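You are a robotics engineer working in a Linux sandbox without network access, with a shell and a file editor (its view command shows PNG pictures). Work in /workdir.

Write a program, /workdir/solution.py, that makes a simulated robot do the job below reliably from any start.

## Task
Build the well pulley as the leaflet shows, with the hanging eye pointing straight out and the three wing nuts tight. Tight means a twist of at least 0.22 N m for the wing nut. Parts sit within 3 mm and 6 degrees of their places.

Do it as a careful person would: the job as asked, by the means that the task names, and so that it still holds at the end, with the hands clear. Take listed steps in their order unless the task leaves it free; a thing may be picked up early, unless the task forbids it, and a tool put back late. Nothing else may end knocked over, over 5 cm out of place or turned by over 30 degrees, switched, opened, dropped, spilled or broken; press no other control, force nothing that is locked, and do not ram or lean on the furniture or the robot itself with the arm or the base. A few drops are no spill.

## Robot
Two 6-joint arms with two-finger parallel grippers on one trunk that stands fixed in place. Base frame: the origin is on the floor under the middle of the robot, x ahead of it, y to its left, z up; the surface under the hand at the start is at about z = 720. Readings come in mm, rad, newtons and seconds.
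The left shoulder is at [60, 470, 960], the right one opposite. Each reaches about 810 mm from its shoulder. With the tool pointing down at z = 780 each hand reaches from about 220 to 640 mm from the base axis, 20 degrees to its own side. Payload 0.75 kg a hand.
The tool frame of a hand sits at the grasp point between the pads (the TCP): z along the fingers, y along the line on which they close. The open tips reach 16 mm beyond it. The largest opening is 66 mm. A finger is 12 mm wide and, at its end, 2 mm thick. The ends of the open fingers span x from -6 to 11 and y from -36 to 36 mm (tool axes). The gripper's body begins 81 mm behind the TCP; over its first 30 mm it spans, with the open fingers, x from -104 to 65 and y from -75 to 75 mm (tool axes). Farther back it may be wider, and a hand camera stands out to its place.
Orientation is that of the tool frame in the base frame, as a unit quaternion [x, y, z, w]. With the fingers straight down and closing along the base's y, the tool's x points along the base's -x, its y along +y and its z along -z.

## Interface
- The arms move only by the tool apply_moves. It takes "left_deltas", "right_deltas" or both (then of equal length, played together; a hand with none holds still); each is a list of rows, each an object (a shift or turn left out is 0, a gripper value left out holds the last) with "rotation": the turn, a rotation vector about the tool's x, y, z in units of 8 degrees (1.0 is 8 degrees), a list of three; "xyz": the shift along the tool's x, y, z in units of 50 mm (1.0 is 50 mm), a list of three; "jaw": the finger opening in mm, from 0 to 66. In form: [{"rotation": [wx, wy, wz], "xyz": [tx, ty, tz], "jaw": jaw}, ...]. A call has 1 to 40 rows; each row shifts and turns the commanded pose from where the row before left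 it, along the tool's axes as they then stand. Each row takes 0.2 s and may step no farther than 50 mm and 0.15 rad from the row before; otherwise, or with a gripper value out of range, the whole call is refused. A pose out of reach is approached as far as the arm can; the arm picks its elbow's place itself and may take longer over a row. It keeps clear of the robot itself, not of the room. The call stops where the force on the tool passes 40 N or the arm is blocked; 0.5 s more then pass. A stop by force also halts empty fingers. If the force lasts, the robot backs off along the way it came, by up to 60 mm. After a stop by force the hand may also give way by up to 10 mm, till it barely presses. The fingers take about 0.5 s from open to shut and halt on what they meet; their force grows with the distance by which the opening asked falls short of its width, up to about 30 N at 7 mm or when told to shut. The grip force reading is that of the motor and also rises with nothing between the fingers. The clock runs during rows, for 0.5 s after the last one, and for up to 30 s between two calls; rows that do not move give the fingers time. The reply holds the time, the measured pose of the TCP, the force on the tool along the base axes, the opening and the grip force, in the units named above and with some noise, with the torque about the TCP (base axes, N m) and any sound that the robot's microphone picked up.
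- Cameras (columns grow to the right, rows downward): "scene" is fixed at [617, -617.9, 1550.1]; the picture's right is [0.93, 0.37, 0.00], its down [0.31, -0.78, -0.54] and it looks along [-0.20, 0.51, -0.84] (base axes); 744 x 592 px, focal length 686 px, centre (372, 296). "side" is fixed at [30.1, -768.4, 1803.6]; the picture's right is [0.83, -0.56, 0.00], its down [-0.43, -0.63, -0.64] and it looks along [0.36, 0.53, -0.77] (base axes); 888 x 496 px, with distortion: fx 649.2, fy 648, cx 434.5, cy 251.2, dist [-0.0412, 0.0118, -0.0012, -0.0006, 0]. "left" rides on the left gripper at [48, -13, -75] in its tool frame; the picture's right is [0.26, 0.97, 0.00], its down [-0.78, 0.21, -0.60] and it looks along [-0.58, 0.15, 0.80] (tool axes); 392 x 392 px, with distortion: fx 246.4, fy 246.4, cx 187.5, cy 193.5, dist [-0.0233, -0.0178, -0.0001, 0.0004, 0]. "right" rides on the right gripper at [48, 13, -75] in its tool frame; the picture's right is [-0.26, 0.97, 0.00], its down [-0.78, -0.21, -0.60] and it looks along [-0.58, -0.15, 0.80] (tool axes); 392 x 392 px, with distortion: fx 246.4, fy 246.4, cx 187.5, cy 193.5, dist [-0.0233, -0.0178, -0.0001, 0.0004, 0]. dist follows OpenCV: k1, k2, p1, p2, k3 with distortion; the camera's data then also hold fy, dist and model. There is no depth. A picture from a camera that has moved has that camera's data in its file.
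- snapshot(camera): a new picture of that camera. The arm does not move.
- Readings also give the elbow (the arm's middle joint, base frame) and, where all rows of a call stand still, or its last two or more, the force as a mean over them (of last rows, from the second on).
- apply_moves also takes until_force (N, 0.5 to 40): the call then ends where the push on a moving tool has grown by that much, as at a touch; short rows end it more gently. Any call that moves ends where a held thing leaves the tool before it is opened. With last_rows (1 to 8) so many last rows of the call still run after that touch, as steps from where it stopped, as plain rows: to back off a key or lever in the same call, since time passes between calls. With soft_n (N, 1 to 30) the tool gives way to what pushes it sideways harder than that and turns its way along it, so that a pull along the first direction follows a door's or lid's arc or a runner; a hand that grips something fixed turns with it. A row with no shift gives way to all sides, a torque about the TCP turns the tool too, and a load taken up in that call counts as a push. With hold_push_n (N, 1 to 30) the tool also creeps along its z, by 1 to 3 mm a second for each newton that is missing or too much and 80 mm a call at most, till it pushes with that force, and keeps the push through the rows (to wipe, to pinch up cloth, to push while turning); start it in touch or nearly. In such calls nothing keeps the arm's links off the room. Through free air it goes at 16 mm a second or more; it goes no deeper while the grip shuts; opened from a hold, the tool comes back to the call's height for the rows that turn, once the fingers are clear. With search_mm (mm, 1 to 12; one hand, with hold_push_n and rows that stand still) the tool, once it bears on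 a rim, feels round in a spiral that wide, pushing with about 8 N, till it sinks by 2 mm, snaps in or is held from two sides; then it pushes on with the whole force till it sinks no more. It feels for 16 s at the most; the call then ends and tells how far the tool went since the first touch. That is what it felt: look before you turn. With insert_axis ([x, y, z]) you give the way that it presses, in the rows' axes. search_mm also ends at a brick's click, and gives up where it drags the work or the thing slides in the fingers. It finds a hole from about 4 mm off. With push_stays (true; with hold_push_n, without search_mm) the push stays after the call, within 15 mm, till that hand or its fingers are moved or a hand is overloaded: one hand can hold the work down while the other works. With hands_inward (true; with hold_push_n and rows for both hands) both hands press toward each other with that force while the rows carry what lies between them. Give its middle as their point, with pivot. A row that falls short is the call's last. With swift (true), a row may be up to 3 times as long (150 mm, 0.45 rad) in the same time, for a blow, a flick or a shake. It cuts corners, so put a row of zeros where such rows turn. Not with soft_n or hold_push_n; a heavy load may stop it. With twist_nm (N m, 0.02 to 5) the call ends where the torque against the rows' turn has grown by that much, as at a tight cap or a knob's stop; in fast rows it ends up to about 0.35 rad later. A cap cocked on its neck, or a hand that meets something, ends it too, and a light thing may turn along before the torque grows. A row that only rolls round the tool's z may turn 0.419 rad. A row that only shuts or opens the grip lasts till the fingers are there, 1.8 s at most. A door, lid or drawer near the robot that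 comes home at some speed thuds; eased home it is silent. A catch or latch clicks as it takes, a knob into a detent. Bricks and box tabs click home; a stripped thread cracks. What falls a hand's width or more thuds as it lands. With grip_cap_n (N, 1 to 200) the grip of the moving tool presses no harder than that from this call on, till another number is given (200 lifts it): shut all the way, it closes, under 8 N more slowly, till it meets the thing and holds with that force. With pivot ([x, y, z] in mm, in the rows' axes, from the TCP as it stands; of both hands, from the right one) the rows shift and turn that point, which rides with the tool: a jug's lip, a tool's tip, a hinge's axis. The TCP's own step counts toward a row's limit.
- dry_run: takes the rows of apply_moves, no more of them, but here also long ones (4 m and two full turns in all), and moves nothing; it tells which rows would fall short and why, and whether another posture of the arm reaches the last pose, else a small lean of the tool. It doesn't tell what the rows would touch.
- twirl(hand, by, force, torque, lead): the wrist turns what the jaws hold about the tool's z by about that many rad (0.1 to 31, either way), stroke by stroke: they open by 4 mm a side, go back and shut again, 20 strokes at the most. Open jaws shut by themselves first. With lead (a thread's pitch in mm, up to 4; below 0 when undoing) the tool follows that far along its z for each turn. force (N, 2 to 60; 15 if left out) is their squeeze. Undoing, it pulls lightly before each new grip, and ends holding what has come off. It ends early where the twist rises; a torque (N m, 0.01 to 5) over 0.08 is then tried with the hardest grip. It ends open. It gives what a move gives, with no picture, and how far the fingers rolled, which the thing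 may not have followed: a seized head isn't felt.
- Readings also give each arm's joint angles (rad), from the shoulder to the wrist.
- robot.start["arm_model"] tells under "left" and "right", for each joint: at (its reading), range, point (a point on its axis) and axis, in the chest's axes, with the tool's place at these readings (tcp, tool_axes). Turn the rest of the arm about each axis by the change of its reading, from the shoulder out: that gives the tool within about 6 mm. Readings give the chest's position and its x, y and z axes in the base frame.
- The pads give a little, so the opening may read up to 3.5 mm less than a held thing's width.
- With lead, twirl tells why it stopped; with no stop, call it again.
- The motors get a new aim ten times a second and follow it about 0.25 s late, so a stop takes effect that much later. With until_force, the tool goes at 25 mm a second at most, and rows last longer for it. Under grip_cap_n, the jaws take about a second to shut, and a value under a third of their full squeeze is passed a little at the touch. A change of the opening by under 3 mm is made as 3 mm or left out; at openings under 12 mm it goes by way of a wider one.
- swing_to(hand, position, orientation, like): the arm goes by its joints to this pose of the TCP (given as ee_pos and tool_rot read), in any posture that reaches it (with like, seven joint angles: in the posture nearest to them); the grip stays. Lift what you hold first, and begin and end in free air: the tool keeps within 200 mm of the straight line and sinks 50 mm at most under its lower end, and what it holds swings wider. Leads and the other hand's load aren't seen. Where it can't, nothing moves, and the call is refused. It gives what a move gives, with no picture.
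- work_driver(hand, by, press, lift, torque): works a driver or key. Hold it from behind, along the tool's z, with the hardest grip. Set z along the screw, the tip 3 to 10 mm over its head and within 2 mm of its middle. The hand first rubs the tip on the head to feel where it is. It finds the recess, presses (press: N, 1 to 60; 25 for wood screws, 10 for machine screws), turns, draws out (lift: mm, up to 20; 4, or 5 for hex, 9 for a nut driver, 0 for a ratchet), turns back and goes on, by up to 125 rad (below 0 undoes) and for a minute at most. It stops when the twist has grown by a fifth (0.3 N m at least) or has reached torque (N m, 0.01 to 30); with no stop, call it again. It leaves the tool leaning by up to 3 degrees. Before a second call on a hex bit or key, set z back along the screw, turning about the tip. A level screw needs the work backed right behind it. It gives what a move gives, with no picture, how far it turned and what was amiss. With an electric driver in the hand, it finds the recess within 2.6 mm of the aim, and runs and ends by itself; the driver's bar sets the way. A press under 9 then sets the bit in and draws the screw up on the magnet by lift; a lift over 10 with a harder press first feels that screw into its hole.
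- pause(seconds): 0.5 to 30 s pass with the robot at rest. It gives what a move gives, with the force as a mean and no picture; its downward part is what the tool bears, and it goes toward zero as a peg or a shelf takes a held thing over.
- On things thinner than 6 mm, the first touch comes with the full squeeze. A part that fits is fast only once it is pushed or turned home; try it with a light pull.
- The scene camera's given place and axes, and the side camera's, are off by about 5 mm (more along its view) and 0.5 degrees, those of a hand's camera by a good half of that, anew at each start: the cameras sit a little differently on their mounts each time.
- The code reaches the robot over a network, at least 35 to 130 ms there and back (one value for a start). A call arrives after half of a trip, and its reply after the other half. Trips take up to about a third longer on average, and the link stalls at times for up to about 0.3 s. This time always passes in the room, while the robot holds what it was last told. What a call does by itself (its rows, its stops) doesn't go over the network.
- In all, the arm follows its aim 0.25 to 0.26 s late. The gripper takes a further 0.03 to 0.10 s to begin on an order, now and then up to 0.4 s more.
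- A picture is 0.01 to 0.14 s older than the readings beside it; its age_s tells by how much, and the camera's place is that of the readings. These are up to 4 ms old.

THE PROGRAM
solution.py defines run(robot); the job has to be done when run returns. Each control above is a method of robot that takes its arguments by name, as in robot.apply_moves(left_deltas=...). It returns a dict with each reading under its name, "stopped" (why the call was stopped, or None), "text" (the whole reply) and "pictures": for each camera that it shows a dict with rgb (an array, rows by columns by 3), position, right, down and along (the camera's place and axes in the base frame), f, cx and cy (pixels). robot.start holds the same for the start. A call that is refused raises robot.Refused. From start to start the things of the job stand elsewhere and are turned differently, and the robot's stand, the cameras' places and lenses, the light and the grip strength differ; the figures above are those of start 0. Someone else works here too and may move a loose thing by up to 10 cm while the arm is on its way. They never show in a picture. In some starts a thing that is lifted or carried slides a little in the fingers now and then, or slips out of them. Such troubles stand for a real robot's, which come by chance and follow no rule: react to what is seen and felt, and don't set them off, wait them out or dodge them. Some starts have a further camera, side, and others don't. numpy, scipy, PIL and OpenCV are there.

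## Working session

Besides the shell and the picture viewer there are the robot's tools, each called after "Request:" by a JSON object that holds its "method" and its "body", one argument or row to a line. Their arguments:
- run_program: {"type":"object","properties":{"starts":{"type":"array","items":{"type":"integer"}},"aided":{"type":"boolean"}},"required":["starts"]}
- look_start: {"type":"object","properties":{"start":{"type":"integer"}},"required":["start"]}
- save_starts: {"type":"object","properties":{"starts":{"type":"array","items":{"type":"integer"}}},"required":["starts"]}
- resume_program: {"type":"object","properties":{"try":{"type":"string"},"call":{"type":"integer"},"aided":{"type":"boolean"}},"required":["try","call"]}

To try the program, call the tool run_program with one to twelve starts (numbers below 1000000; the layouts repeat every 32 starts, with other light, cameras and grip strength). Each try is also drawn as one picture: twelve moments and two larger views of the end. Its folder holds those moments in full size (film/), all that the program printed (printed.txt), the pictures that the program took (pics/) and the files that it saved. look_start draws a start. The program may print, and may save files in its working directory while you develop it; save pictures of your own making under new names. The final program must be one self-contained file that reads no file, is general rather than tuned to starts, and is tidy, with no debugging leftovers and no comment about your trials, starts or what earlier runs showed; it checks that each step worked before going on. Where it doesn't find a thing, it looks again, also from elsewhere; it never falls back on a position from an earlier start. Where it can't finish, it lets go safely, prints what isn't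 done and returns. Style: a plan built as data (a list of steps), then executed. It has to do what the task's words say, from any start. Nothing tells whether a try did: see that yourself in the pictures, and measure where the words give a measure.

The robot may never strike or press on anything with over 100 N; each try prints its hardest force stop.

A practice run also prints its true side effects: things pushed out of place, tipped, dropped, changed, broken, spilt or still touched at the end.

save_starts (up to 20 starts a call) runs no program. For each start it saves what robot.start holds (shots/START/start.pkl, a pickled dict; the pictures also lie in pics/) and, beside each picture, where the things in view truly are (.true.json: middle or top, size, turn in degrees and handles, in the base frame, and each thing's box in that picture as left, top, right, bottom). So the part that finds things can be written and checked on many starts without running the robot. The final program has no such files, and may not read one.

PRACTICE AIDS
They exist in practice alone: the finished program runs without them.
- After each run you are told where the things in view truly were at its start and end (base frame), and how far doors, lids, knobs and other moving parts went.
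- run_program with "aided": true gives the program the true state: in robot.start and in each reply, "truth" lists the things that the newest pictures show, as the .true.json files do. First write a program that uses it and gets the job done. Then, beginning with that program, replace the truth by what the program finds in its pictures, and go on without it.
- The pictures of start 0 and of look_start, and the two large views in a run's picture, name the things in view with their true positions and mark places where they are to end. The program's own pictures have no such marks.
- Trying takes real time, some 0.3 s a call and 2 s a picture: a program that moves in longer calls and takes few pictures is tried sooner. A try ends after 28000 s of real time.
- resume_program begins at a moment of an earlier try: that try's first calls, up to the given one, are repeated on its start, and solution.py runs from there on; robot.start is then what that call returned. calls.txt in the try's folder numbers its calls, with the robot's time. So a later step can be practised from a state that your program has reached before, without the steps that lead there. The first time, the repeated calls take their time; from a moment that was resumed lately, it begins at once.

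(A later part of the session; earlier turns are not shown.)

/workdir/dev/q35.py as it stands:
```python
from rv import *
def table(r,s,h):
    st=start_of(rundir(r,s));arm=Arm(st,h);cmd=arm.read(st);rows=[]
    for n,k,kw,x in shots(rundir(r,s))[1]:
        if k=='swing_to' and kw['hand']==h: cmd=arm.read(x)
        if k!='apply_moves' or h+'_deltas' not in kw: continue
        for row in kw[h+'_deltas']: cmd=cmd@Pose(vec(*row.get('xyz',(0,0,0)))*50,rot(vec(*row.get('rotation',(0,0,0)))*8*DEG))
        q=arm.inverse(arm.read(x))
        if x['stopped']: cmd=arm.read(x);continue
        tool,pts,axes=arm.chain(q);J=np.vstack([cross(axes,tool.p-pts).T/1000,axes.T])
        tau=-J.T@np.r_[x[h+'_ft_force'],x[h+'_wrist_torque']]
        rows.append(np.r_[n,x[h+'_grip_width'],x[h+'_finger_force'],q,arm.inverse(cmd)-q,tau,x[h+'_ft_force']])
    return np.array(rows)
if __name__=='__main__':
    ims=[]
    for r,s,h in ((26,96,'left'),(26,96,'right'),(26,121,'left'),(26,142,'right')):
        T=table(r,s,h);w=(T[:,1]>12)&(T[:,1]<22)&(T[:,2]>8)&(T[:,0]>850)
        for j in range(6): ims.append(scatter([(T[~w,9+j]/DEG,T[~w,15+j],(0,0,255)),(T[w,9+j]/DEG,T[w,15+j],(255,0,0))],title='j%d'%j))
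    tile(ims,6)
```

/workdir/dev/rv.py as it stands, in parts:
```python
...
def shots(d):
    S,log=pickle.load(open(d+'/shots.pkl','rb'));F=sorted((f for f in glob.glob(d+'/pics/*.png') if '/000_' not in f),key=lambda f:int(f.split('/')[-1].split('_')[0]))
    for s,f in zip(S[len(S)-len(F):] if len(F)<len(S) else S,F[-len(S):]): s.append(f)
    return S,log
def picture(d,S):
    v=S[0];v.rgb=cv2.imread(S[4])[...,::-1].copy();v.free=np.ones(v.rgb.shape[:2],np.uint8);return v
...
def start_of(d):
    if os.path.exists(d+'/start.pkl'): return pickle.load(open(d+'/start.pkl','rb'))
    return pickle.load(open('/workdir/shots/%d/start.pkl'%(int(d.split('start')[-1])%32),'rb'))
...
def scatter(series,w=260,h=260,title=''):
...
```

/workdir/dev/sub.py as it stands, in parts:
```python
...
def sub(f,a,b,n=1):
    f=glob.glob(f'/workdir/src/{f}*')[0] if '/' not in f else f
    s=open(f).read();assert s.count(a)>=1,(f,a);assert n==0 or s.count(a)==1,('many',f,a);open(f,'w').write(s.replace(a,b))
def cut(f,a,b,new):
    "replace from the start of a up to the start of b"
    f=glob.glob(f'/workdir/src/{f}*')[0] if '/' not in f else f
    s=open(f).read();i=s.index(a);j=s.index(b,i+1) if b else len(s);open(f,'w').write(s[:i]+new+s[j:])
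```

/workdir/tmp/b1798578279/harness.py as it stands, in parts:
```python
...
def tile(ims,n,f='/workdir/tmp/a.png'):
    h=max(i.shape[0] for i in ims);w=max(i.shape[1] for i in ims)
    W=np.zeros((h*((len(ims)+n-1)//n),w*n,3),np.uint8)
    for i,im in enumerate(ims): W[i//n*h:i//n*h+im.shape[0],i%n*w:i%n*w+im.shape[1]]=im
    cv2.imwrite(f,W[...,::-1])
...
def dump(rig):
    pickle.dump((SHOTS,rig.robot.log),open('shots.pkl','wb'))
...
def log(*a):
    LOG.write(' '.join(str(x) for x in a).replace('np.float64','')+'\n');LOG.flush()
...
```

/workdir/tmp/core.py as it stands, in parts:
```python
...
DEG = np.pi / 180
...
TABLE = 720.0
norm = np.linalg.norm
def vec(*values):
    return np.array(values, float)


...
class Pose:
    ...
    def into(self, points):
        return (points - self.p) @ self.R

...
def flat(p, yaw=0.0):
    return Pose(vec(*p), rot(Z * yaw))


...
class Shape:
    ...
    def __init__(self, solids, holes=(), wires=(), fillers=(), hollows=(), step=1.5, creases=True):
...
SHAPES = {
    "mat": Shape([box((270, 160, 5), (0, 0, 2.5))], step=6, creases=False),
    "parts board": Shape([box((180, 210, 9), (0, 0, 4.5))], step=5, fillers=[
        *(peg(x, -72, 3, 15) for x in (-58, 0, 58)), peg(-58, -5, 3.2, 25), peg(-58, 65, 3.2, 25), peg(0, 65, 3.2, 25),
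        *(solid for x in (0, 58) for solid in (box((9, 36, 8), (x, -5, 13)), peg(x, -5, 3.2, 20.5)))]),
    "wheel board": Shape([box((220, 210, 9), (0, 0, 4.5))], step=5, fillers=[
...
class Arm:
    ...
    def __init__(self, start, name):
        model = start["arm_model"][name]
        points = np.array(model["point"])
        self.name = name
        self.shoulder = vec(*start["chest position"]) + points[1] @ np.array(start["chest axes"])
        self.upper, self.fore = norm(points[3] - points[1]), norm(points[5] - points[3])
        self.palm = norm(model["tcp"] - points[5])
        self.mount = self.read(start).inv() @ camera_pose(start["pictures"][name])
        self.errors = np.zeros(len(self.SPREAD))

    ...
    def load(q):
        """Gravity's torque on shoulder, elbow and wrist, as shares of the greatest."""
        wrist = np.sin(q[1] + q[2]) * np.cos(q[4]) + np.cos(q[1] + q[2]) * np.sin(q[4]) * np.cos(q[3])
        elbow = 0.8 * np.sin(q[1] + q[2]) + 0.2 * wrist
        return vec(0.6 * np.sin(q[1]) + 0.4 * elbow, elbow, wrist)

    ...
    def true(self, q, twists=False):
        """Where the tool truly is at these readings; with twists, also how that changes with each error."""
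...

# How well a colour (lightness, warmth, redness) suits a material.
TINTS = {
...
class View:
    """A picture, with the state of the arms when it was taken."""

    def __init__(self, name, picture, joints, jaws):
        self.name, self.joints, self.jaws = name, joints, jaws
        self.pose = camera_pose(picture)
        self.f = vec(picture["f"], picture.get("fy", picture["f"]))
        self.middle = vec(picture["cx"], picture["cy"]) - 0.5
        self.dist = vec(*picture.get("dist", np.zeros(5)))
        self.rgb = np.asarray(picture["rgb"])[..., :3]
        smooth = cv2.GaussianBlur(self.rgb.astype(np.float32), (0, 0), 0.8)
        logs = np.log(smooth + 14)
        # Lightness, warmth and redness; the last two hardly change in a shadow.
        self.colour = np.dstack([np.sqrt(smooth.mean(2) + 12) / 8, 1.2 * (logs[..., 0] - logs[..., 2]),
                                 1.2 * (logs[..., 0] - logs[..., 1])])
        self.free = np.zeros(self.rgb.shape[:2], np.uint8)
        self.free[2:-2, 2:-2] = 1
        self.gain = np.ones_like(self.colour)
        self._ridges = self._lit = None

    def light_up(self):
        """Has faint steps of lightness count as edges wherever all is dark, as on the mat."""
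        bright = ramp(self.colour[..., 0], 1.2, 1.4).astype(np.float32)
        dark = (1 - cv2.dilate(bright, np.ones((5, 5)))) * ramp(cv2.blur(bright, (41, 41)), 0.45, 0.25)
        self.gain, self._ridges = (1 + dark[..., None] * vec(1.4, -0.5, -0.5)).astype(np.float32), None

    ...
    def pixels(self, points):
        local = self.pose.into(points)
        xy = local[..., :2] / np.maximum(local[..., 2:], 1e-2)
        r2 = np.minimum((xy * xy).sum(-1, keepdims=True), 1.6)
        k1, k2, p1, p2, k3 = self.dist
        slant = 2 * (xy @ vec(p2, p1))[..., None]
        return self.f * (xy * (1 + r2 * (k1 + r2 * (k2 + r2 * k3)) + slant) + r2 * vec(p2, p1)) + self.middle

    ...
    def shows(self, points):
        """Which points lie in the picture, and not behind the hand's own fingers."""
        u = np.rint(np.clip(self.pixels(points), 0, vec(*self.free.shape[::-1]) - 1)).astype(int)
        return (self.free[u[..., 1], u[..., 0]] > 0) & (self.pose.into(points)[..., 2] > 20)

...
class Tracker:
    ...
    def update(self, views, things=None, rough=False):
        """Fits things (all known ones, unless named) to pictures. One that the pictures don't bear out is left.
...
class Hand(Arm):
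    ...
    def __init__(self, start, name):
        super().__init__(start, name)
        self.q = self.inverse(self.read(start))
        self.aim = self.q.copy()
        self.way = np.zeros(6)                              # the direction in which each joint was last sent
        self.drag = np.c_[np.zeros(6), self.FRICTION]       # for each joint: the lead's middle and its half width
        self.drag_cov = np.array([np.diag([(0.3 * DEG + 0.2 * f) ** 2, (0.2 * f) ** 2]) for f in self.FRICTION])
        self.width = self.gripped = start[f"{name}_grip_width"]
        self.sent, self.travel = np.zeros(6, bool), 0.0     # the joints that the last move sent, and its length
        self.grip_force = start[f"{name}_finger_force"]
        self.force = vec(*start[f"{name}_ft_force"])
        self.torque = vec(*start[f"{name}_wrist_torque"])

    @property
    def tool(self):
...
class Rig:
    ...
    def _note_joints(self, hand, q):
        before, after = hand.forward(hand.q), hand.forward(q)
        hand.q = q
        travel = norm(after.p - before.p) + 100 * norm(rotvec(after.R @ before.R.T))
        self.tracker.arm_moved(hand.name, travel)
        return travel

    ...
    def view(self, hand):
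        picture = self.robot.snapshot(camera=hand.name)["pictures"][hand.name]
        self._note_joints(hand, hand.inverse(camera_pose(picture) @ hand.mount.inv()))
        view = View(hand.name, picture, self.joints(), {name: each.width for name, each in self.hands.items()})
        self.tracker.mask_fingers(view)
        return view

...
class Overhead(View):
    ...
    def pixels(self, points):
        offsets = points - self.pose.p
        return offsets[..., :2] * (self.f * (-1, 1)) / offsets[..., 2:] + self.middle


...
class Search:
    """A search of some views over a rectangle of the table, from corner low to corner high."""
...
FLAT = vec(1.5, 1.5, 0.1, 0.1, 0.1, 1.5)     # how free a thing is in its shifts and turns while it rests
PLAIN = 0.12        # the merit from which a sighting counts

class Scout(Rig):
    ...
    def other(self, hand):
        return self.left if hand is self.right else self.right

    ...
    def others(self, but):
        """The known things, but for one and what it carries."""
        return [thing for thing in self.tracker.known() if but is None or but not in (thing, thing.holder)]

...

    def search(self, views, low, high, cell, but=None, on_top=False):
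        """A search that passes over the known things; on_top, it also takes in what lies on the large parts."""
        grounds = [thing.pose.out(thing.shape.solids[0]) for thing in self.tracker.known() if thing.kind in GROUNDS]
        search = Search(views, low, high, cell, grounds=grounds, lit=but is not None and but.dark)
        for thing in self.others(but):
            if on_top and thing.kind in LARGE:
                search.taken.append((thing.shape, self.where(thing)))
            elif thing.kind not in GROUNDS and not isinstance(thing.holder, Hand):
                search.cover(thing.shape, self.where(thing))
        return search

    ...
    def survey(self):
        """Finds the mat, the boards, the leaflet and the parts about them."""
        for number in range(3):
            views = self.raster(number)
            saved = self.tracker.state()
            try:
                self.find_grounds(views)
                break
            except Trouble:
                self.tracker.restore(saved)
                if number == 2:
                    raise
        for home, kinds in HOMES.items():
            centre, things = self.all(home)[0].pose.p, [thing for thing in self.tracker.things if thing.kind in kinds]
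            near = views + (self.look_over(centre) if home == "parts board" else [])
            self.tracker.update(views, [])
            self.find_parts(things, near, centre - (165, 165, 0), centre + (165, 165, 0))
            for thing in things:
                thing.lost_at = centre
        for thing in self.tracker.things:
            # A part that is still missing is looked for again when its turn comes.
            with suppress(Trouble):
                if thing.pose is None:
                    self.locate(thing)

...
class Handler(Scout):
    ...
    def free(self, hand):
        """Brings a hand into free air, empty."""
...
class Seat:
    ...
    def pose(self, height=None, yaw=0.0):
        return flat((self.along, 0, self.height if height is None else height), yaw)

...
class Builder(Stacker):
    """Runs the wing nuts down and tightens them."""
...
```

View /workdir/tmp/a.png

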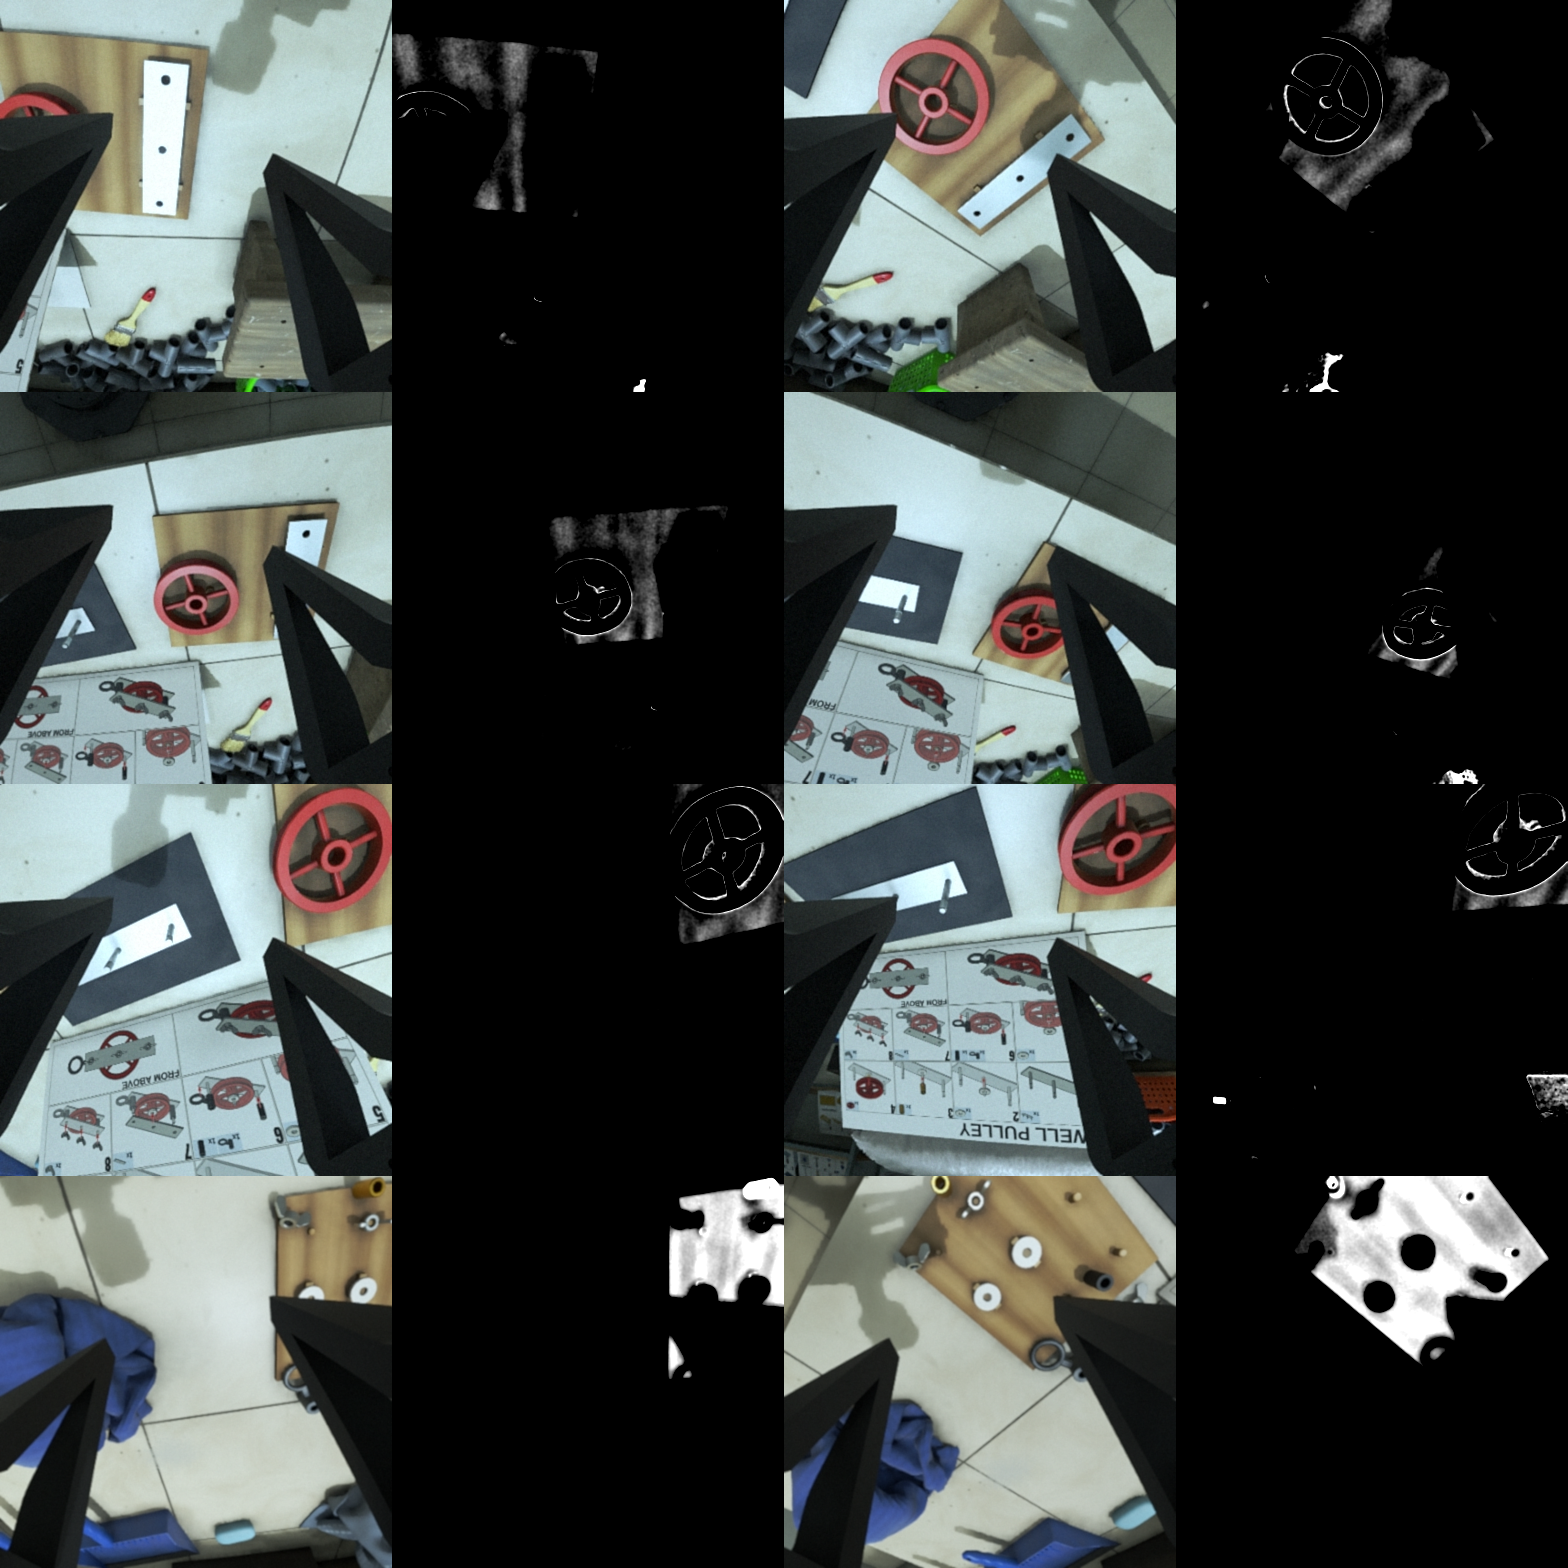

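```bash
cd /workdir/dev; cat offline.py | head -60; ls ../runs | wc -l; ls ../shots | tr '\n' ' '; ls ../shots/3 ../shots/3/pics; python3 -c "
import json;print(json.dumps(json.load(open('/workdir/shots/3/pics/000_scene.true.json')))[:1500])"; cat q36.py q37.py | head -80
```

```text
import sys;sys.path[:0]=['/workdir/tmp','/workdir/dev']
from harness import *
import glob
class Fake:
    Refused=RuntimeError
    def __init__(s,start): s.start=start
def raw(s,n='019'):
    return pickle.load(open(glob.glob(f'/workdir/runs/{n}_start{s}/raw.pkl')[0],'rb'))
def feed(rig,r):
    tag,name,pic,joints,jaws=r
    for n,h in rig.hands.items(): rig._note_joints(h,joints[n])
    v=View(name,pic,joints,jaws);rig.tracker.mask_fingers(v);return v
STARTS=[2,3,9,28,20,12,6,17,5,7]
97
0 1 10 11 12 13 14 15 16 17 18 19 2 20 21 22 23 24 25 26 27 28 29 3 30 31 4 5 6 7 8 9 ../shots/3:
pics
start.pkl

../shots/3/pics:
000_left.json
000_left.png
000_left.true.json
000_right.json
000_right.png
000_right.true.json
000_scene.json
000_scene.png
000_scene.true.json
000_side.json
000_side.png
000_side.true.json
{"time_s": 0.0, "things": [{"name": "studded strap", "centre": [422.0, -42.0, 753.0], "size": [180.0, 44.0, 55.0], "yaw": -90.0, "tilt": 0, "foot_top_z": [725.0, 780.0], "box": [331, 298, 469, 400]}, {"name": "nylon washer", "centre": [410.0, -290.0, 739.0], "size": [28.0, 28.0, 4.0], "yaw": -90.0, "tilt": 0, "foot_top_z": [737.0, 741.0], "box": [563, 441, 592, 463]}, {"name": "nylon washer", "centre": [410.0, -348.0, 739.0], "size": [28.0, 28.0, 4.0], "yaw": -90.0, "tilt": 0, "foot_top_z": [737.0, 741.0], "box": [615, 467, 636, 491]}, {"name": "brass bush", "centre": [311.0, -229.0, 742.0], "size": [16.0, 16.0, 27.0], "yaw": -142.0, "tilt": 0, "foot_top_z": [729.0, 756.0], "box": [466, 461,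 484, 491]}, {"name": "pulley wheel", "centre": [428.0, 240.0, 742.0], "size": [112.0, 112.0, 26.0], "yaw": 96.0, "tilt": 0, "foot_top_z": [729.0, 755.0], "box": [201, 238, 284, 293]}, {"name": "spacer sleeve", "centre": [356.0, -245.0, 747.0], "size": [16.0, 16.0, 35.0], "yaw": -4.0, "tilt": 0, "foot_top_z": [729.0, 764.0], "box": [504, 437, 523, 473]}, {"name": "hanging eye", "centre": [480.0, -319.0, 745.0], "size": [78.0, 48.0, 35.0], "yaw": -90.0, "tilt": 5, "foot_top_z": [724.0, 766.0], "box": [598, 393, 650, 445]}, {"name": "drilled strap", "centre": [397.0, 351.0, 739.0], "size": [180.0, 44.0, 4.0], "yaw": 3.0, "tilt": 0, "foot_top_z": [737.0, 741.0], "box": [115, 219, 231, 283]}, {"name": "wing nut", "centre": [537.0, -236.0, 726.0], "size": [40.0, 16.0, 20.0], "yaw": 99.0, "tilt"
from q35 import *
np.set_printoptions(precision=2)
def table2(r,s,h):
    st=start_of(rundir(r,s));arm=Arm(st,h);cmd=arm.read(st);rows=[];fresh=False
    for n,k,kw,x in shots(rundir(r,s))[1]:
        if k!='apply_moves' or h+'_deltas' not in kw: continue
        for row in kw[h+'_deltas']: cmd=cmd@Pose(vec(*row.get('xyz',(0,0,0)))*50,rot(vec(*row.get('rotation',(0,0,0)))*8*DEG))
        q=arm.inverse(arm.read(x))
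        if x['stopped']: cmd=arm.read(x);fresh=True;continue
        tool,pts,axes=arm.chain(q);J=np.vstack([cross(axes,tool.p-pts).T/1000,axes.T])
        if fresh and not kw[h+'_deltas'][-1] and q[2]>.6: rows.append((n,arm.inverse(cmd)-q,J,np.r_[x[h+'_ft_force'],x[h+'_wrist_torque']],12<x[h+'_grip_width']<22 and x[h+'_finger_force']>8))
    return rows
from q36 import *
allE=[];allT=[];ims=[]
for r,s in ((26,96),(26,121),(26,142),(26,151),(26,106),(26,140),(26,103)):
  for h in('left','right'):
    R=[x for x in table2(r,s,h) if x[4]]
    if not R: continue
    n=np.array([x[0] for x in R]);E=np.array([x[1] for x in R]);T=np.array([-x[2].T@x[3] for x in R])
    for seq in np.split(np.arange(len(n)),np.flatnonzero(np.diff(n)>1)+1):
        if len(seq)<10: continue
        e,t=E[seq]-E[seq[0]],T[seq]
        allE.append(e);allT.append(t)
E,T=np.vstack(allE),np.vstack(allT)
Ec,Tc=np.vstack([e-e.mean(0) for e in allE]),np.vstack([e-e.mean(0) for e in allT])
print((Ec*Tc).sum(0)/(Ec*Ec).sum(0),(Tc*Tc).sum(0)/(Ec*Tc).sum(0))
rg=np.random.default_rng(0);cols=[tuple(int(c) for c in rg.integers(0,220,3)) for e in allE]
tile([scatter([(e[:,j]/DEG,t[:,j],c) for e,t,c in zip(allE,allT,cols)],420,420,'j%d'%j) for j in range(6)],3)
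```

```bash
cd /workdir/dev; cat > col.py <<'E'
from rv import *
def layout(s):
    T={}
    for f in glob.glob(f'/workdir/shots/{s%32}/pics/*.true.json'):
        for t in json.load(open(f))['things']: T.setdefault(t['name'],{})[tuple(t['centre'])]=t
    return {k:list(v.values()) for k,v in T.items()}
def pic(f):
    j=json.load(open(f[:-3]+'json'));j['rgb']=cv2.imread(f)[...,::-1].copy();return j
def files(d,h): return sorted((f for f in glob.glob(d+f'/pics/*_{h}.png') if '/000_' not in f),key=lambda f:int(f.split('/')[-1].split('_')[0]))
def dirs():
    seen={}
    for d in sorted(glob.glob('/workdir/runs/0*')):
        if int(d.split('/')[-1][:3])>=19 and len(files(d,'left'))>=6 and len(files(d,'right'))>=6: seen[int(d.split('start')[-1])]=d
    return seen
def frame(t): return flat((*t['centre'][:2],TABLE),t['yaw']*DEG)
if __name__=='__main__':
  out={}
  g=np.array([(a,b,0) for a in np.linspace(-1,1,25) for b in np.linspace(-1,1,25)])
  for s,d in dirs().items():
    T=layout(s)
    for h,b in (('left','wheel board'),('right','small parts board')):
        B,M=frame(T[b][0]),frame(T['rubber work mat'][0])
        P={'wood':B.out(g*(75,80,0)+Z*9),'mat':M.out(g*(115,62,0)+Z*5)}
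        t=np.array([(x,y,TABLE) for x in range(330,600,8) for y in range(-480,480,8)],float)
        for n in ('wheel board','small parts board','rubber work mat'): t=t[(np.abs(frame(T[n][0]).into(t))[:,:2]>vec(*T[n][0]['size'][:2])/2+20).any(1)]
        P['table']=t[t[:,0]<M.p[0]+60]
        C={k:[] for k in P};allpx=[]
        for f in files(d,h)[:6]:
            v=View(h,pic(f),None,None);sm=cv2.GaussianBlur(v.rgb,(0,0),1)
            for k,p in P.items():
                u=v.pixels(p[v.shows(p)]).round().astype(int);C[k].append(sm[u[:,1],u[:,0]])
        C={k:np.vstack(c).astype(float) for k,c in C.items()}
        w=C['wood'];wm=np.log(w[:,0]+14)-np.log(w[:,2]+14);rd=np.log(w[:,0]+14)-np.log(w[:,1]+14);w=w[(w.mean(1)>60)&(rd<.35)&(wm>np.percentile(wm,35))]
        t=C['table'];t=t[t.mean(1)>np.percentile(t.mean(1),50)]
        m=C['mat'];m=m[(m.mean(1)>np.percentile(m.mean(1),35))&(m.mean(1)<np.percentile(m.mean(1),75))]
        out[s,h]=[np.median(x,0) for x in (t,w,m)]
  pickle.dump(out,open('/workdir/tmp/col.pkl','wb'))
E
time python3 col.py; python3 - <<'E'
from rv import *
np.set_printoptions(precision=2)
o=pickle.load(open('/workdir/tmp/col.pkl','rb'))
def c(x): l=np.log(x+14);return vec(np.sqrt(x.mean()+12)/8,1.2*(l[0]-l[2]),1.2*(l[0]-l[1]))
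A=np.array([[c(x) for x in v] for v in o.values()]);K=list(o)
print(len(K))
for i,n in enumerate(('table','wood','mat')): print(n,np.percentile(A[:,i],(0,5,50,95,100),axis=0).T.round(2).tolist())
print('wood-table',np.percentile(A[:,1]-A[:,0],(0,5,50,95,100),axis=0).T.round(2).tolist())
print('mat-table',np.percentile(A[:,2]-A[:,0],(0,5,50,95,100),axis=0).T.round(2).tolist())
for i in np.argsort(A[:,1,1])[list(range(10))+[-3,-2,-1]]: print(K[i],*A[i],*[x.astype(int) for x in o[K[i]]])
tile([scatter([(A[:,0,j],A[:,i,j],(0,0,200))],380,380,'%s vs table ch%d'%(n,j)) for i,n in((1,'wood'),(2,'mat')) for j in range(3)],3)
E
```

```text
Traceback (most recent call last):
  File "/workdir/dev/col.py", line 22, in <module>
    B,M=frame(T[b][0]),frame(T['rubber work mat'][0])
              ~^^^
KeyError: 'wheel board'

real	0m6.637s
user	0m5.442s
sys	0m0.177s
Traceback (most recent call last):
  File "<stdin>", line 3, in <module>
FileNotFoundError: [Errno 2] No such file or directory: '/workdir/tmp/col.pkl'
```

View /workdir/tmp/a.png

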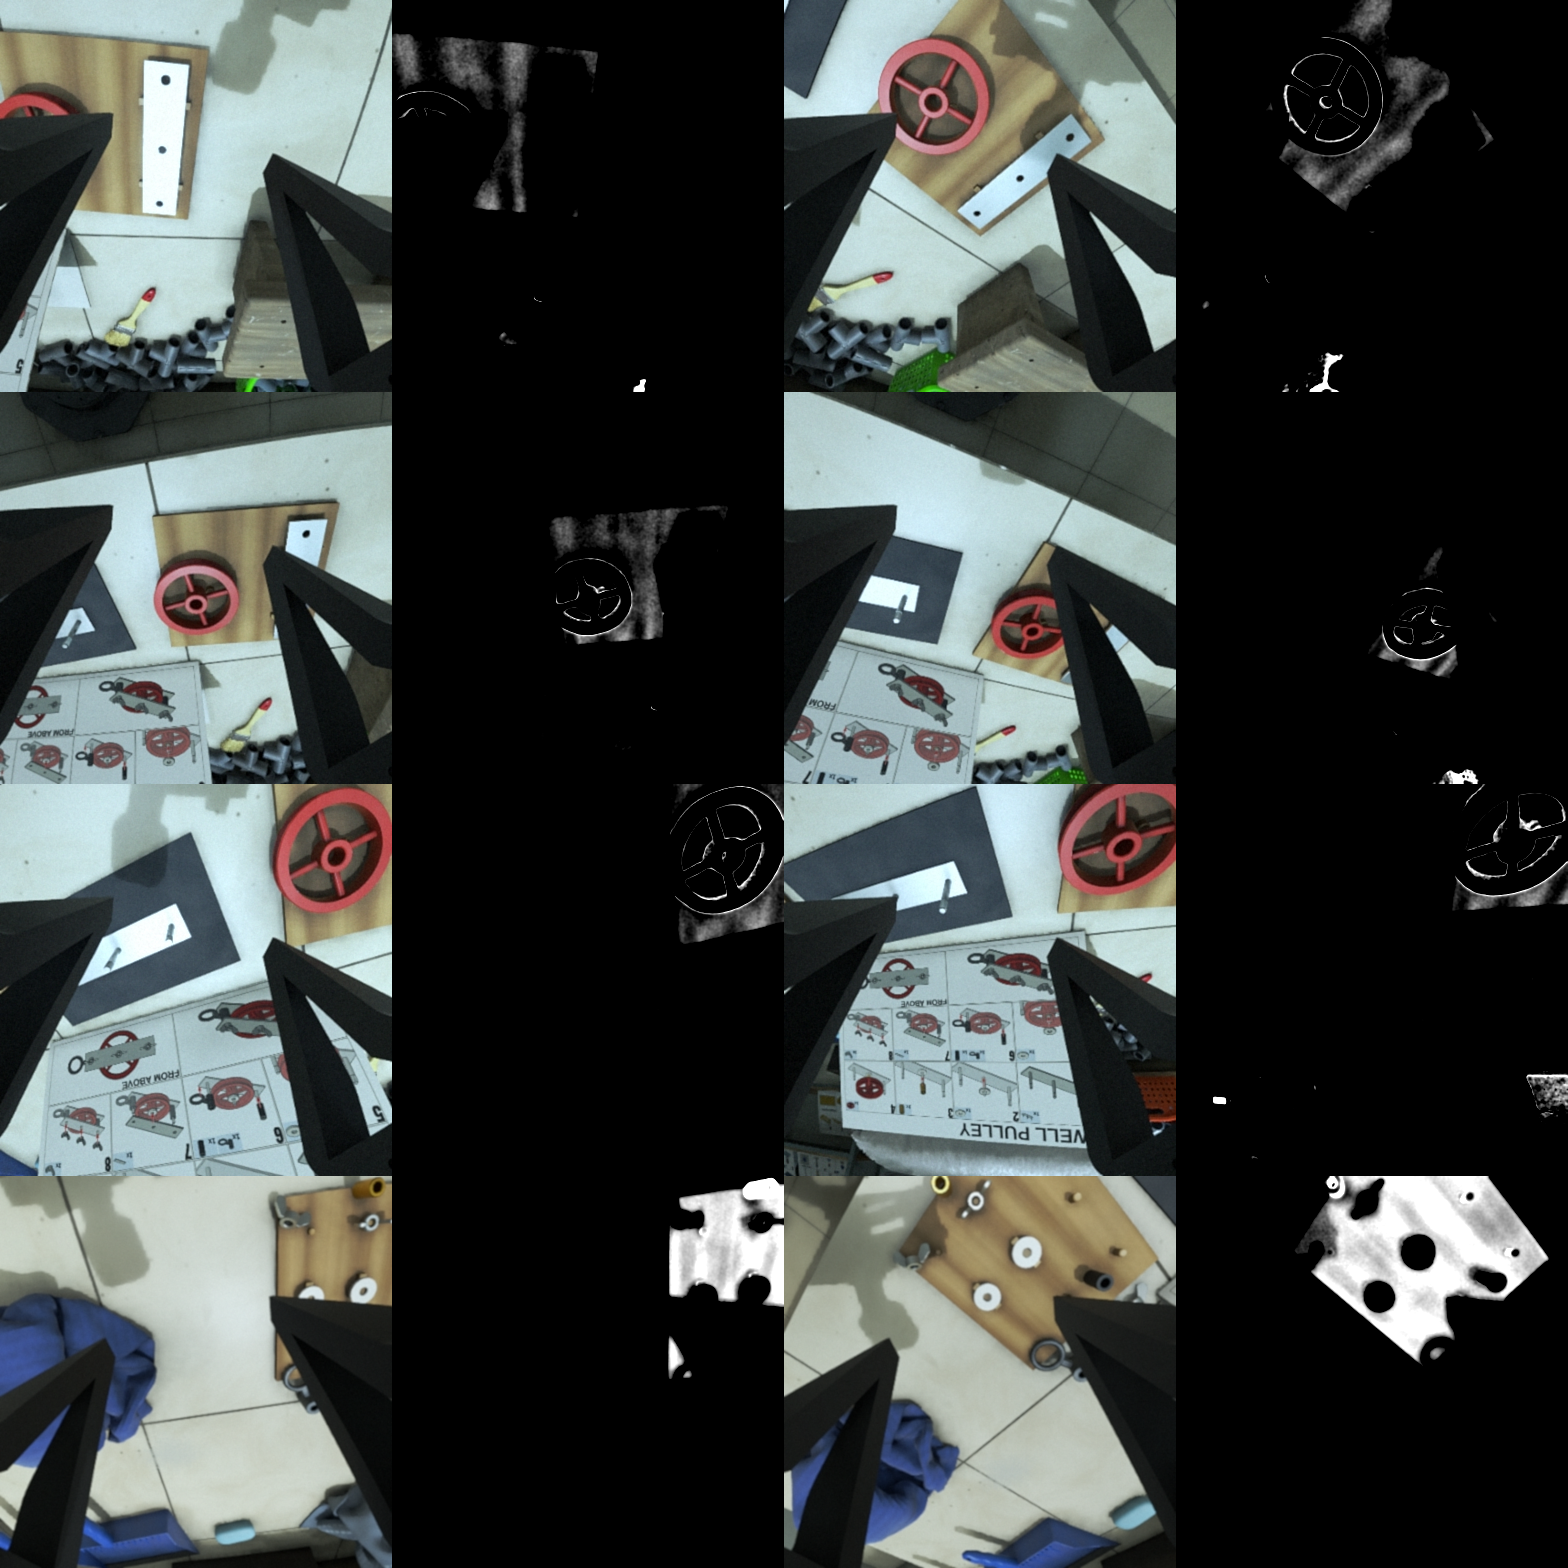

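```bash
cd /workdir/dev; sed -i "s/^    T=layout(s)$/    T=layout(s)\n    if not all(k in T for k in ('wheel board','small parts board','rubber work mat')): print('skip',s);continue/" col.py; python3 col.py && python3 - <<'E'
from rv import *
np.set_printoptions(precision=2)
o=pickle.load(open('/workdir/tmp/col.pkl','rb'))
def c(x): l=np.log(x+14);return vec(np.sqrt(x.mean()+12)/8,1.2*(l[0]-l[2]),1.2*(l[0]-l[1]))
A=np.array([[c(x) for x in v] for v in o.values()]);K=list(o)
print(len(K))
for i,n in enumerate(('table','wood','mat')): print(n,np.percentile(A[:,i],(0,5,50,95,100),axis=0).T.round(2).tolist())
print('wood-table',np.percentile(A[:,1]-A[:,0],(0,5,50,95,100),axis=0).T.round(2).tolist())
print('mat-table',np.percentile(A[:,2]-A[:,0],(0,5,50,95,100),axis=0).T.round(2).tolist())
for i in np.argsort(A[:,1,1])[list(range(10))+[-3,-2,-1]]: print(K[i],*A[i],*[x.astype(int) for x in o[K[i]]])
tile([scatter([(A[:,0,j],A[:,i,j],(0,0,200))],300,300,'%s/table ch%d'%(n,j)) for i,n in((1,'wood'),(2,'mat')) for j in range(3)],3,'/workdir/tmp/b.png')
E
```

```text
skip 173
120
table [[1.56, 1.66, 1.82, 1.95, 2.04], [-0.17, 0.04, 0.15, 0.29, 0.38], [-0.14, -0.01, 0.04, 0.11, 0.13]]
wood [[1.19, 1.27, 1.43, 1.58, 1.65], [0.41, 0.59, 0.71, 0.83, 0.87], [0.09, 0.2, 0.29, 0.37, 0.4]]
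mat [[0.74, 0.88, 1.09, 1.21, 1.3], [-0.36, -0.16, -0.04, 0.2, 0.29], [-0.22, -0.09, -0.02, 0.06, 0.11]]
wood-table [[-0.58, -0.45, -0.37, -0.32, -0.29], [0.42, 0.49, 0.55, 0.61, 0.67], [0.18, 0.2, 0.25, 0.28, 0.3]]
mat-table [[-1.03, -0.89, -0.72, -0.66, -0.62], [-0.26, -0.24, -0.2, 0.01, 0.07], [-0.09, -0.08, -0.06, 0.01, 0.05]]
(348, 'left') [ 1.89 -0.17 -0.14] [1.48 0.41 0.09] [ 1.13 -0.36 -0.22] [197 224 228] [147 135 100] [57 71 82]
(179, 'left') [1.84 0.04 0.  ] [1.37 0.55 0.26] [ 1.1  -0.17 -0.06] [208 208 201] [136 107  81] [60 64 71]
(348, 'right') [ 1.83  0.01 -0.04] [1.48 0.56 0.16] [ 1.1  -0.2  -0.13] [201 209 200] [156 135  93] [58 66 71]
(201, 'left') [ 1.56 -0.01 -0.02] [1.19 0.56 0.25] [ 0.94 -0.18 -0.09] [142 145 143] [99 78 57] [40 44 49]
(178, 'right') [1.87 0.06 0.02] [1.55 0.58 0.2 ] [ 1.17 -0.15 -0.06] [217 213 206] [176 147 103] [71 75 82]
(175, 'left') [1.83 0.06 0.  ] [1.35 0.59 0.25] [ 1.09 -0.15 -0.07] [206 206 196] [133 105  76] [59 64 69]
(138, 'left') [1.65 0.14 0.03] [1.22 0.59 0.28] [ 0.99 -0.07 -0.04] [171 166 151] [107  82  60] [49 51 53]
(201, 'right') [1.81 0.06 0.01] [1.45 0.59 0.22] [ 1.07 -0.16 -0.07] [202 201 191] [153 125  88] [57 61 67]
(323, 'left') [1.63 0.13 0.04] [1.23 0.59 0.28] [ 0.99 -0.11 -0.04] [167 161 148] [109  83  61] [48 50 54]
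(20, 'right') [1.84 0.05 0.02] [1.48 0.59 0.23] [ 1.07 -0.16 -0.05] [208 204 199] [160 130  92] [57 60 67]
(324, 'right') [1.81 0.25 0.08] [1.46 0.84 0.33] [1.12 0.07 0.03] [218 203 174] [170 126  77] [70 68 65]
(105, 'right') [1.7  0.31 0.11] [1.36 0.85 0.38] [0.98 0.09 0.04] [194 176 147] [149 105  66] [52 50 47]
(174, 'right') [1.71 0.36 0.11] [1.35 0.87 0.37] [1.04 0.12 0.05] [201 182 145] [147 104  64] [60 57 53]
```

```bash
cd /workdir/dev; cp -r ../src ../tmp/src_032; python3 - <<'E'
from sub import *
cut('p3',"        self.rgb = np.asarray(picture[\"rgb\"])[..., :3]\n","    def light_up",'''        self.develop(np.asarray(picture["rgb"])[..., :3], gains)
        self.free = np.zeros(self.rgb.shape[:2], np.uint8)
        self.free[2:-2, 2:-2] = 1

    def develop(self, rgb, gains):
        """Works out the colours of a picture whose channels are multiplied by some gains."""
        self.rgb = rgb * np.float32(gains)
        smooth = cv2.GaussianBlur(self.rgb, (0, 0), 0.8)
        logs = np.log(smooth + 14)
        # Lightness, warmth and redness; the last two hardly change in a shadow.
        self.colour = np.dstack([np.sqrt(smooth.mean(2) + 12) / 8, 1.2 * (logs[..., 0] - logs[..., 2]),
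                                 1.2 * (logs[..., 0] - logs[..., 1])])
        self.gain = np.ones_like(self.colour)
        self._ridges = self._lit = None

''')
sub('p3',"def __init__(self, name, picture, joints, jaws):","def __init__(self, name, picture, joints, jaws, gains=1):")
sub('p3',"# How well a colour (lightness","TABLE_COLOUR = vec(209, 201, 182)     # that of the table, in a picture that is well balanced\n# How well a colour (lightness")
sub('p4',"""        self.torque = vec(*start[f"{name}_wrist_torque"])
""","""        self.torque = vec(*start[f"{name}_wrist_torque"])
        self.gains = np.ones(3)                             # these take the colour cast out of the camera's pictures
""")
sub('p4',"for name, each in self.hands.items()})\n        self.tracker.mask","for name, each in self.hands.items()}, hand.gains)\n        self.tracker.mask")
sub('p7',"""    def search(self, views, low""",'''    def balance(self, views):
        """Balances the colours of each camera and of its views by the table, which is most of what is bright in them."""
        for hand in self.hands.values():
            own = [view for view in views if view.name == hand.name]
            pixels = np.vstack([view.rgb[::4, ::4].reshape(-1, 3) for view in own])
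            gains = TABLE_COLOUR / np.median(pixels[pixels.mean(1) > np.percentile(pixels.mean(1), 65)], 0)
            gains /= gains.mean() ** KEEP
            hand.gains = hand.gains * gains
            for view in own:
                view.develop(view.rgb, gains)

    def search(self, views, low''')
sub('p7',"""            views = self.raster(number)
            saved""","""            views = self.raster(number)
            self.balance(views)
            saved""")
sub('p7',"PLAIN = 0.12 ","KEEP = 0\nPLAIN = 0.12 ")
E
cat ../src/p*.py > ../tmp/core.py
cat > q53.py <<'E'
# offline survey on recorded pictures, with and without colour balance
from col import *
import core
class Robot(Fake):
    def snapshot(s,camera): return {'pictures':{camera:pic(s.next)}}
class Off(Builder):
    def shoot(s,fs):
        out=[]
        for f in fs:
            h=s.hands[f.split('_')[-1][:-4]];s.robot.next=f;s._note_joints(s.other(h),vec(0.25 if h is s.left else -0.25,-0.25,2.0,0,1.35,0));out.append(s.view(h))
        return out
    def raster(s,n):
        if n: raise KeyError('second raster')
        return s.shoot(s.F[:12])
    def look_over(s,*a):
        V=s.shoot(s.F[12:17])
        for v in V: s.tracker.update([v],s.others(None))
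        return V
    def locate(s,t): pass
    def adopt(s,t,*a):
        Builder.adopt(s,t,*a)
def trial(st,d,mode):
    rig=Off(Robot(start_of(d)));rig.F=sorted((f for f in glob.glob(d+'/pics/*.png') if '/000_' not in f),key=lambda f:int(f.split('/')[-1].split('_')[0]))
    if mode=='none': rig.balance=lambda v:None
    core.KEEP={'colour':1,'half':.5}.get(mode,0)
    M=[];fg=Search.find_ground
    def spy(s,*a): r=fg(s,*a);M.append(r.merit);return r
    Search.find_ground=spy
    S=[];sg=Search.sightings
    def spy2(s,kind,*a,**k): r=sg(s,kind,*a,**k);S.append((kind,r));return r
    Search.sightings=spy2
    try: rig.survey();err=''
    except Exception as e: err=repr(e)
    finally: Search.find_ground=fg;Search.sightings=sg
    T=layout(st);res={}
    for kind,r in S:
        C=[vec(*t['centre']) for n,ts in T.items() if KIND.get(n,[0])[0]==kind for t in ts]
        if not C: continue
        near=lambda x,c:norm((x.pose.out(SHAPES[kind].centre)-c)[:2])<14
        good=[max([x.merit for x in r if near(x,c)],default=0) for c in C];bad=max([x.merit for x in r if not any(near(x,c) for c in C)],default=0)
        res[kind]=(min(good),bad)
    return M,err,res,[h.gains for h in rig.hands.values()]
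if __name__=='__main__':
    D=[(s,d) for s,d in dirs().items() if int(d.split('/')[-1][:3])>=23][::-1];k=int(sys.argv[1]);out={}
    for s,d in D[k::2]:
        for mode in sys.argv[2:]:
            out[s,mode]=r=trial(s,d,mode)
            print(s,mode,np.round(r[0],2).tolist(),r[1],' '.join('%s %.2f/%.2f'%(k[:4],*v) for k,v in r[2].items()),np.round(r[3],2).tolist(),flush=True)
        pickle.dump(out,open(f'/workdir/tmp/q53_{k}.pkl','wb'))
E
(python3 q53.py 0 none colour full > ../tmp/q53_0.txt 2>&1 &) ; (python3 q53.py 1 none colour full > ../tmp/q53_1.txt 2>&1 &); sleep 150; cat ../tmp/q53_?.txt
```

```text
348 none [0.59, 0.09] KeyError('second raster')  [[1.0, 1.0, 1.0], [1.0, 1.0, 1.0]]
348 colour [0.62, 0.57, 0.72]  stud 0.37/0.16 dril 0.29/0.12 whee 0.36/0.05 eye 0.28/0.05 wash 0.30/0.08 bush 0.14/0.09 slee 0.23/0.06 nut 0.19/0.07 [[1.15, 0.97, 0.88], [1.07, 0.99, 0.94]]
348 full [0.62, 0.57, 0.72]  stud 0.36/0.16 dril 0.29/0.12 whee 0.36/0.08 eye 0.28/0.04 wash 0.30/0.07 bush 0.16/0.08 slee 0.23/0.05 nut 0.19/0.07 [[1.11, 0.94, 0.85], [1.07, 0.99, 0.94]]
340 none [0.61, 0.5, 0.59]  stud 0.23/0.10 dril 0.28/0.12 whee 0.38/0.00 eye 0.25/0.07 wash 0.33/0.07 bush 0.30/0.05 slee 0.22/0.05 nut 0.18/0.07 [[1.0, 1.0, 1.0], [1.0, 1.0, 1.0]]
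340 colour [0.61, 0.64, 0.6]  stud 0.23/0.11 dril 0.29/0.11 whee 0.38/0.00 eye 0.26/0.07 wash 0.33/0.08 bush 0.29/0.04 slee 0.22/0.05 nut 0.17/0.06 [[1.05, 1.0, 0.95], [0.98, 1.01, 1.0]]
340 full [0.61, 0.63, 0.64]  stud 0.23/0.09 dril 0.28/0.14 whee 0.38/0.00 eye 0.27/0.07 wash 0.34/0.09 bush 0.30/0.05 slee 0.22/0.05 nut 0.17/0.07 [[0.89, 0.85, 0.81], [0.92, 0.96, 0.95]]
341 none [0.72, 0.66, 0.71]  stud 0.34/0.06 dril 0.29/0.09 whee 0.37/-0.03 eye 0.21/0.07 wash 0.35/0.07 bush 0.19/0.10 slee 0.31/0.00 nut 0.21/0.07 [[1.0, 1.0, 1.0], [1.0, 1.0, 1.0]]
341 colour [0.72, 0.66, 0.69]  stud 0.34/0.11 dril 0.29/0.09 whee 0.37/-0.04 eye 0.22/0.07 wash 0.33/0.08 bush 0.19/0.10 slee 0.32/0.00 nut 0.21/0.07 [[1.0, 1.0, 1.0], [0.99, 1.0, 1.01]]
341 full [0.72, 0.67, 0.69]  stud 0.34/0.11 dril 0.29/0.11 whee 0.37/-0.04 eye 0.23/0.07 wash 0.34/0.07 bush 0.18/0.10 slee 0.32/0.00 nut 0.21/0.07 [[1.07, 1.06, 1.06], [0.97, 0.99, 0.99]]
337 none [0.74, 0.36, 0.74]  stud 0.39/0.17 dril 0.25/0.09 whee 0.36/0.13 eye 0.23/0.10 wash 0.30/0.09 bush 0.28/0.05 slee 0.19/0.07 nut 0.24/0.08 [[1.0, 1.0, 1.0], [1.0, 1.0, 1.0]]
337 colour [0.76, 0.39, 0.74]  stud 0.40/0.16 dril 0.26/0.09 whee 0.36/0.13 eye 0.23/0.10 wash 0.30/0.11 bush 0.30/0.06 slee 0.18/0.06 nut 0.23/0.07 [[1.04, 0.98, 0.98], [1.06, 0.98, 0.96]]
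```

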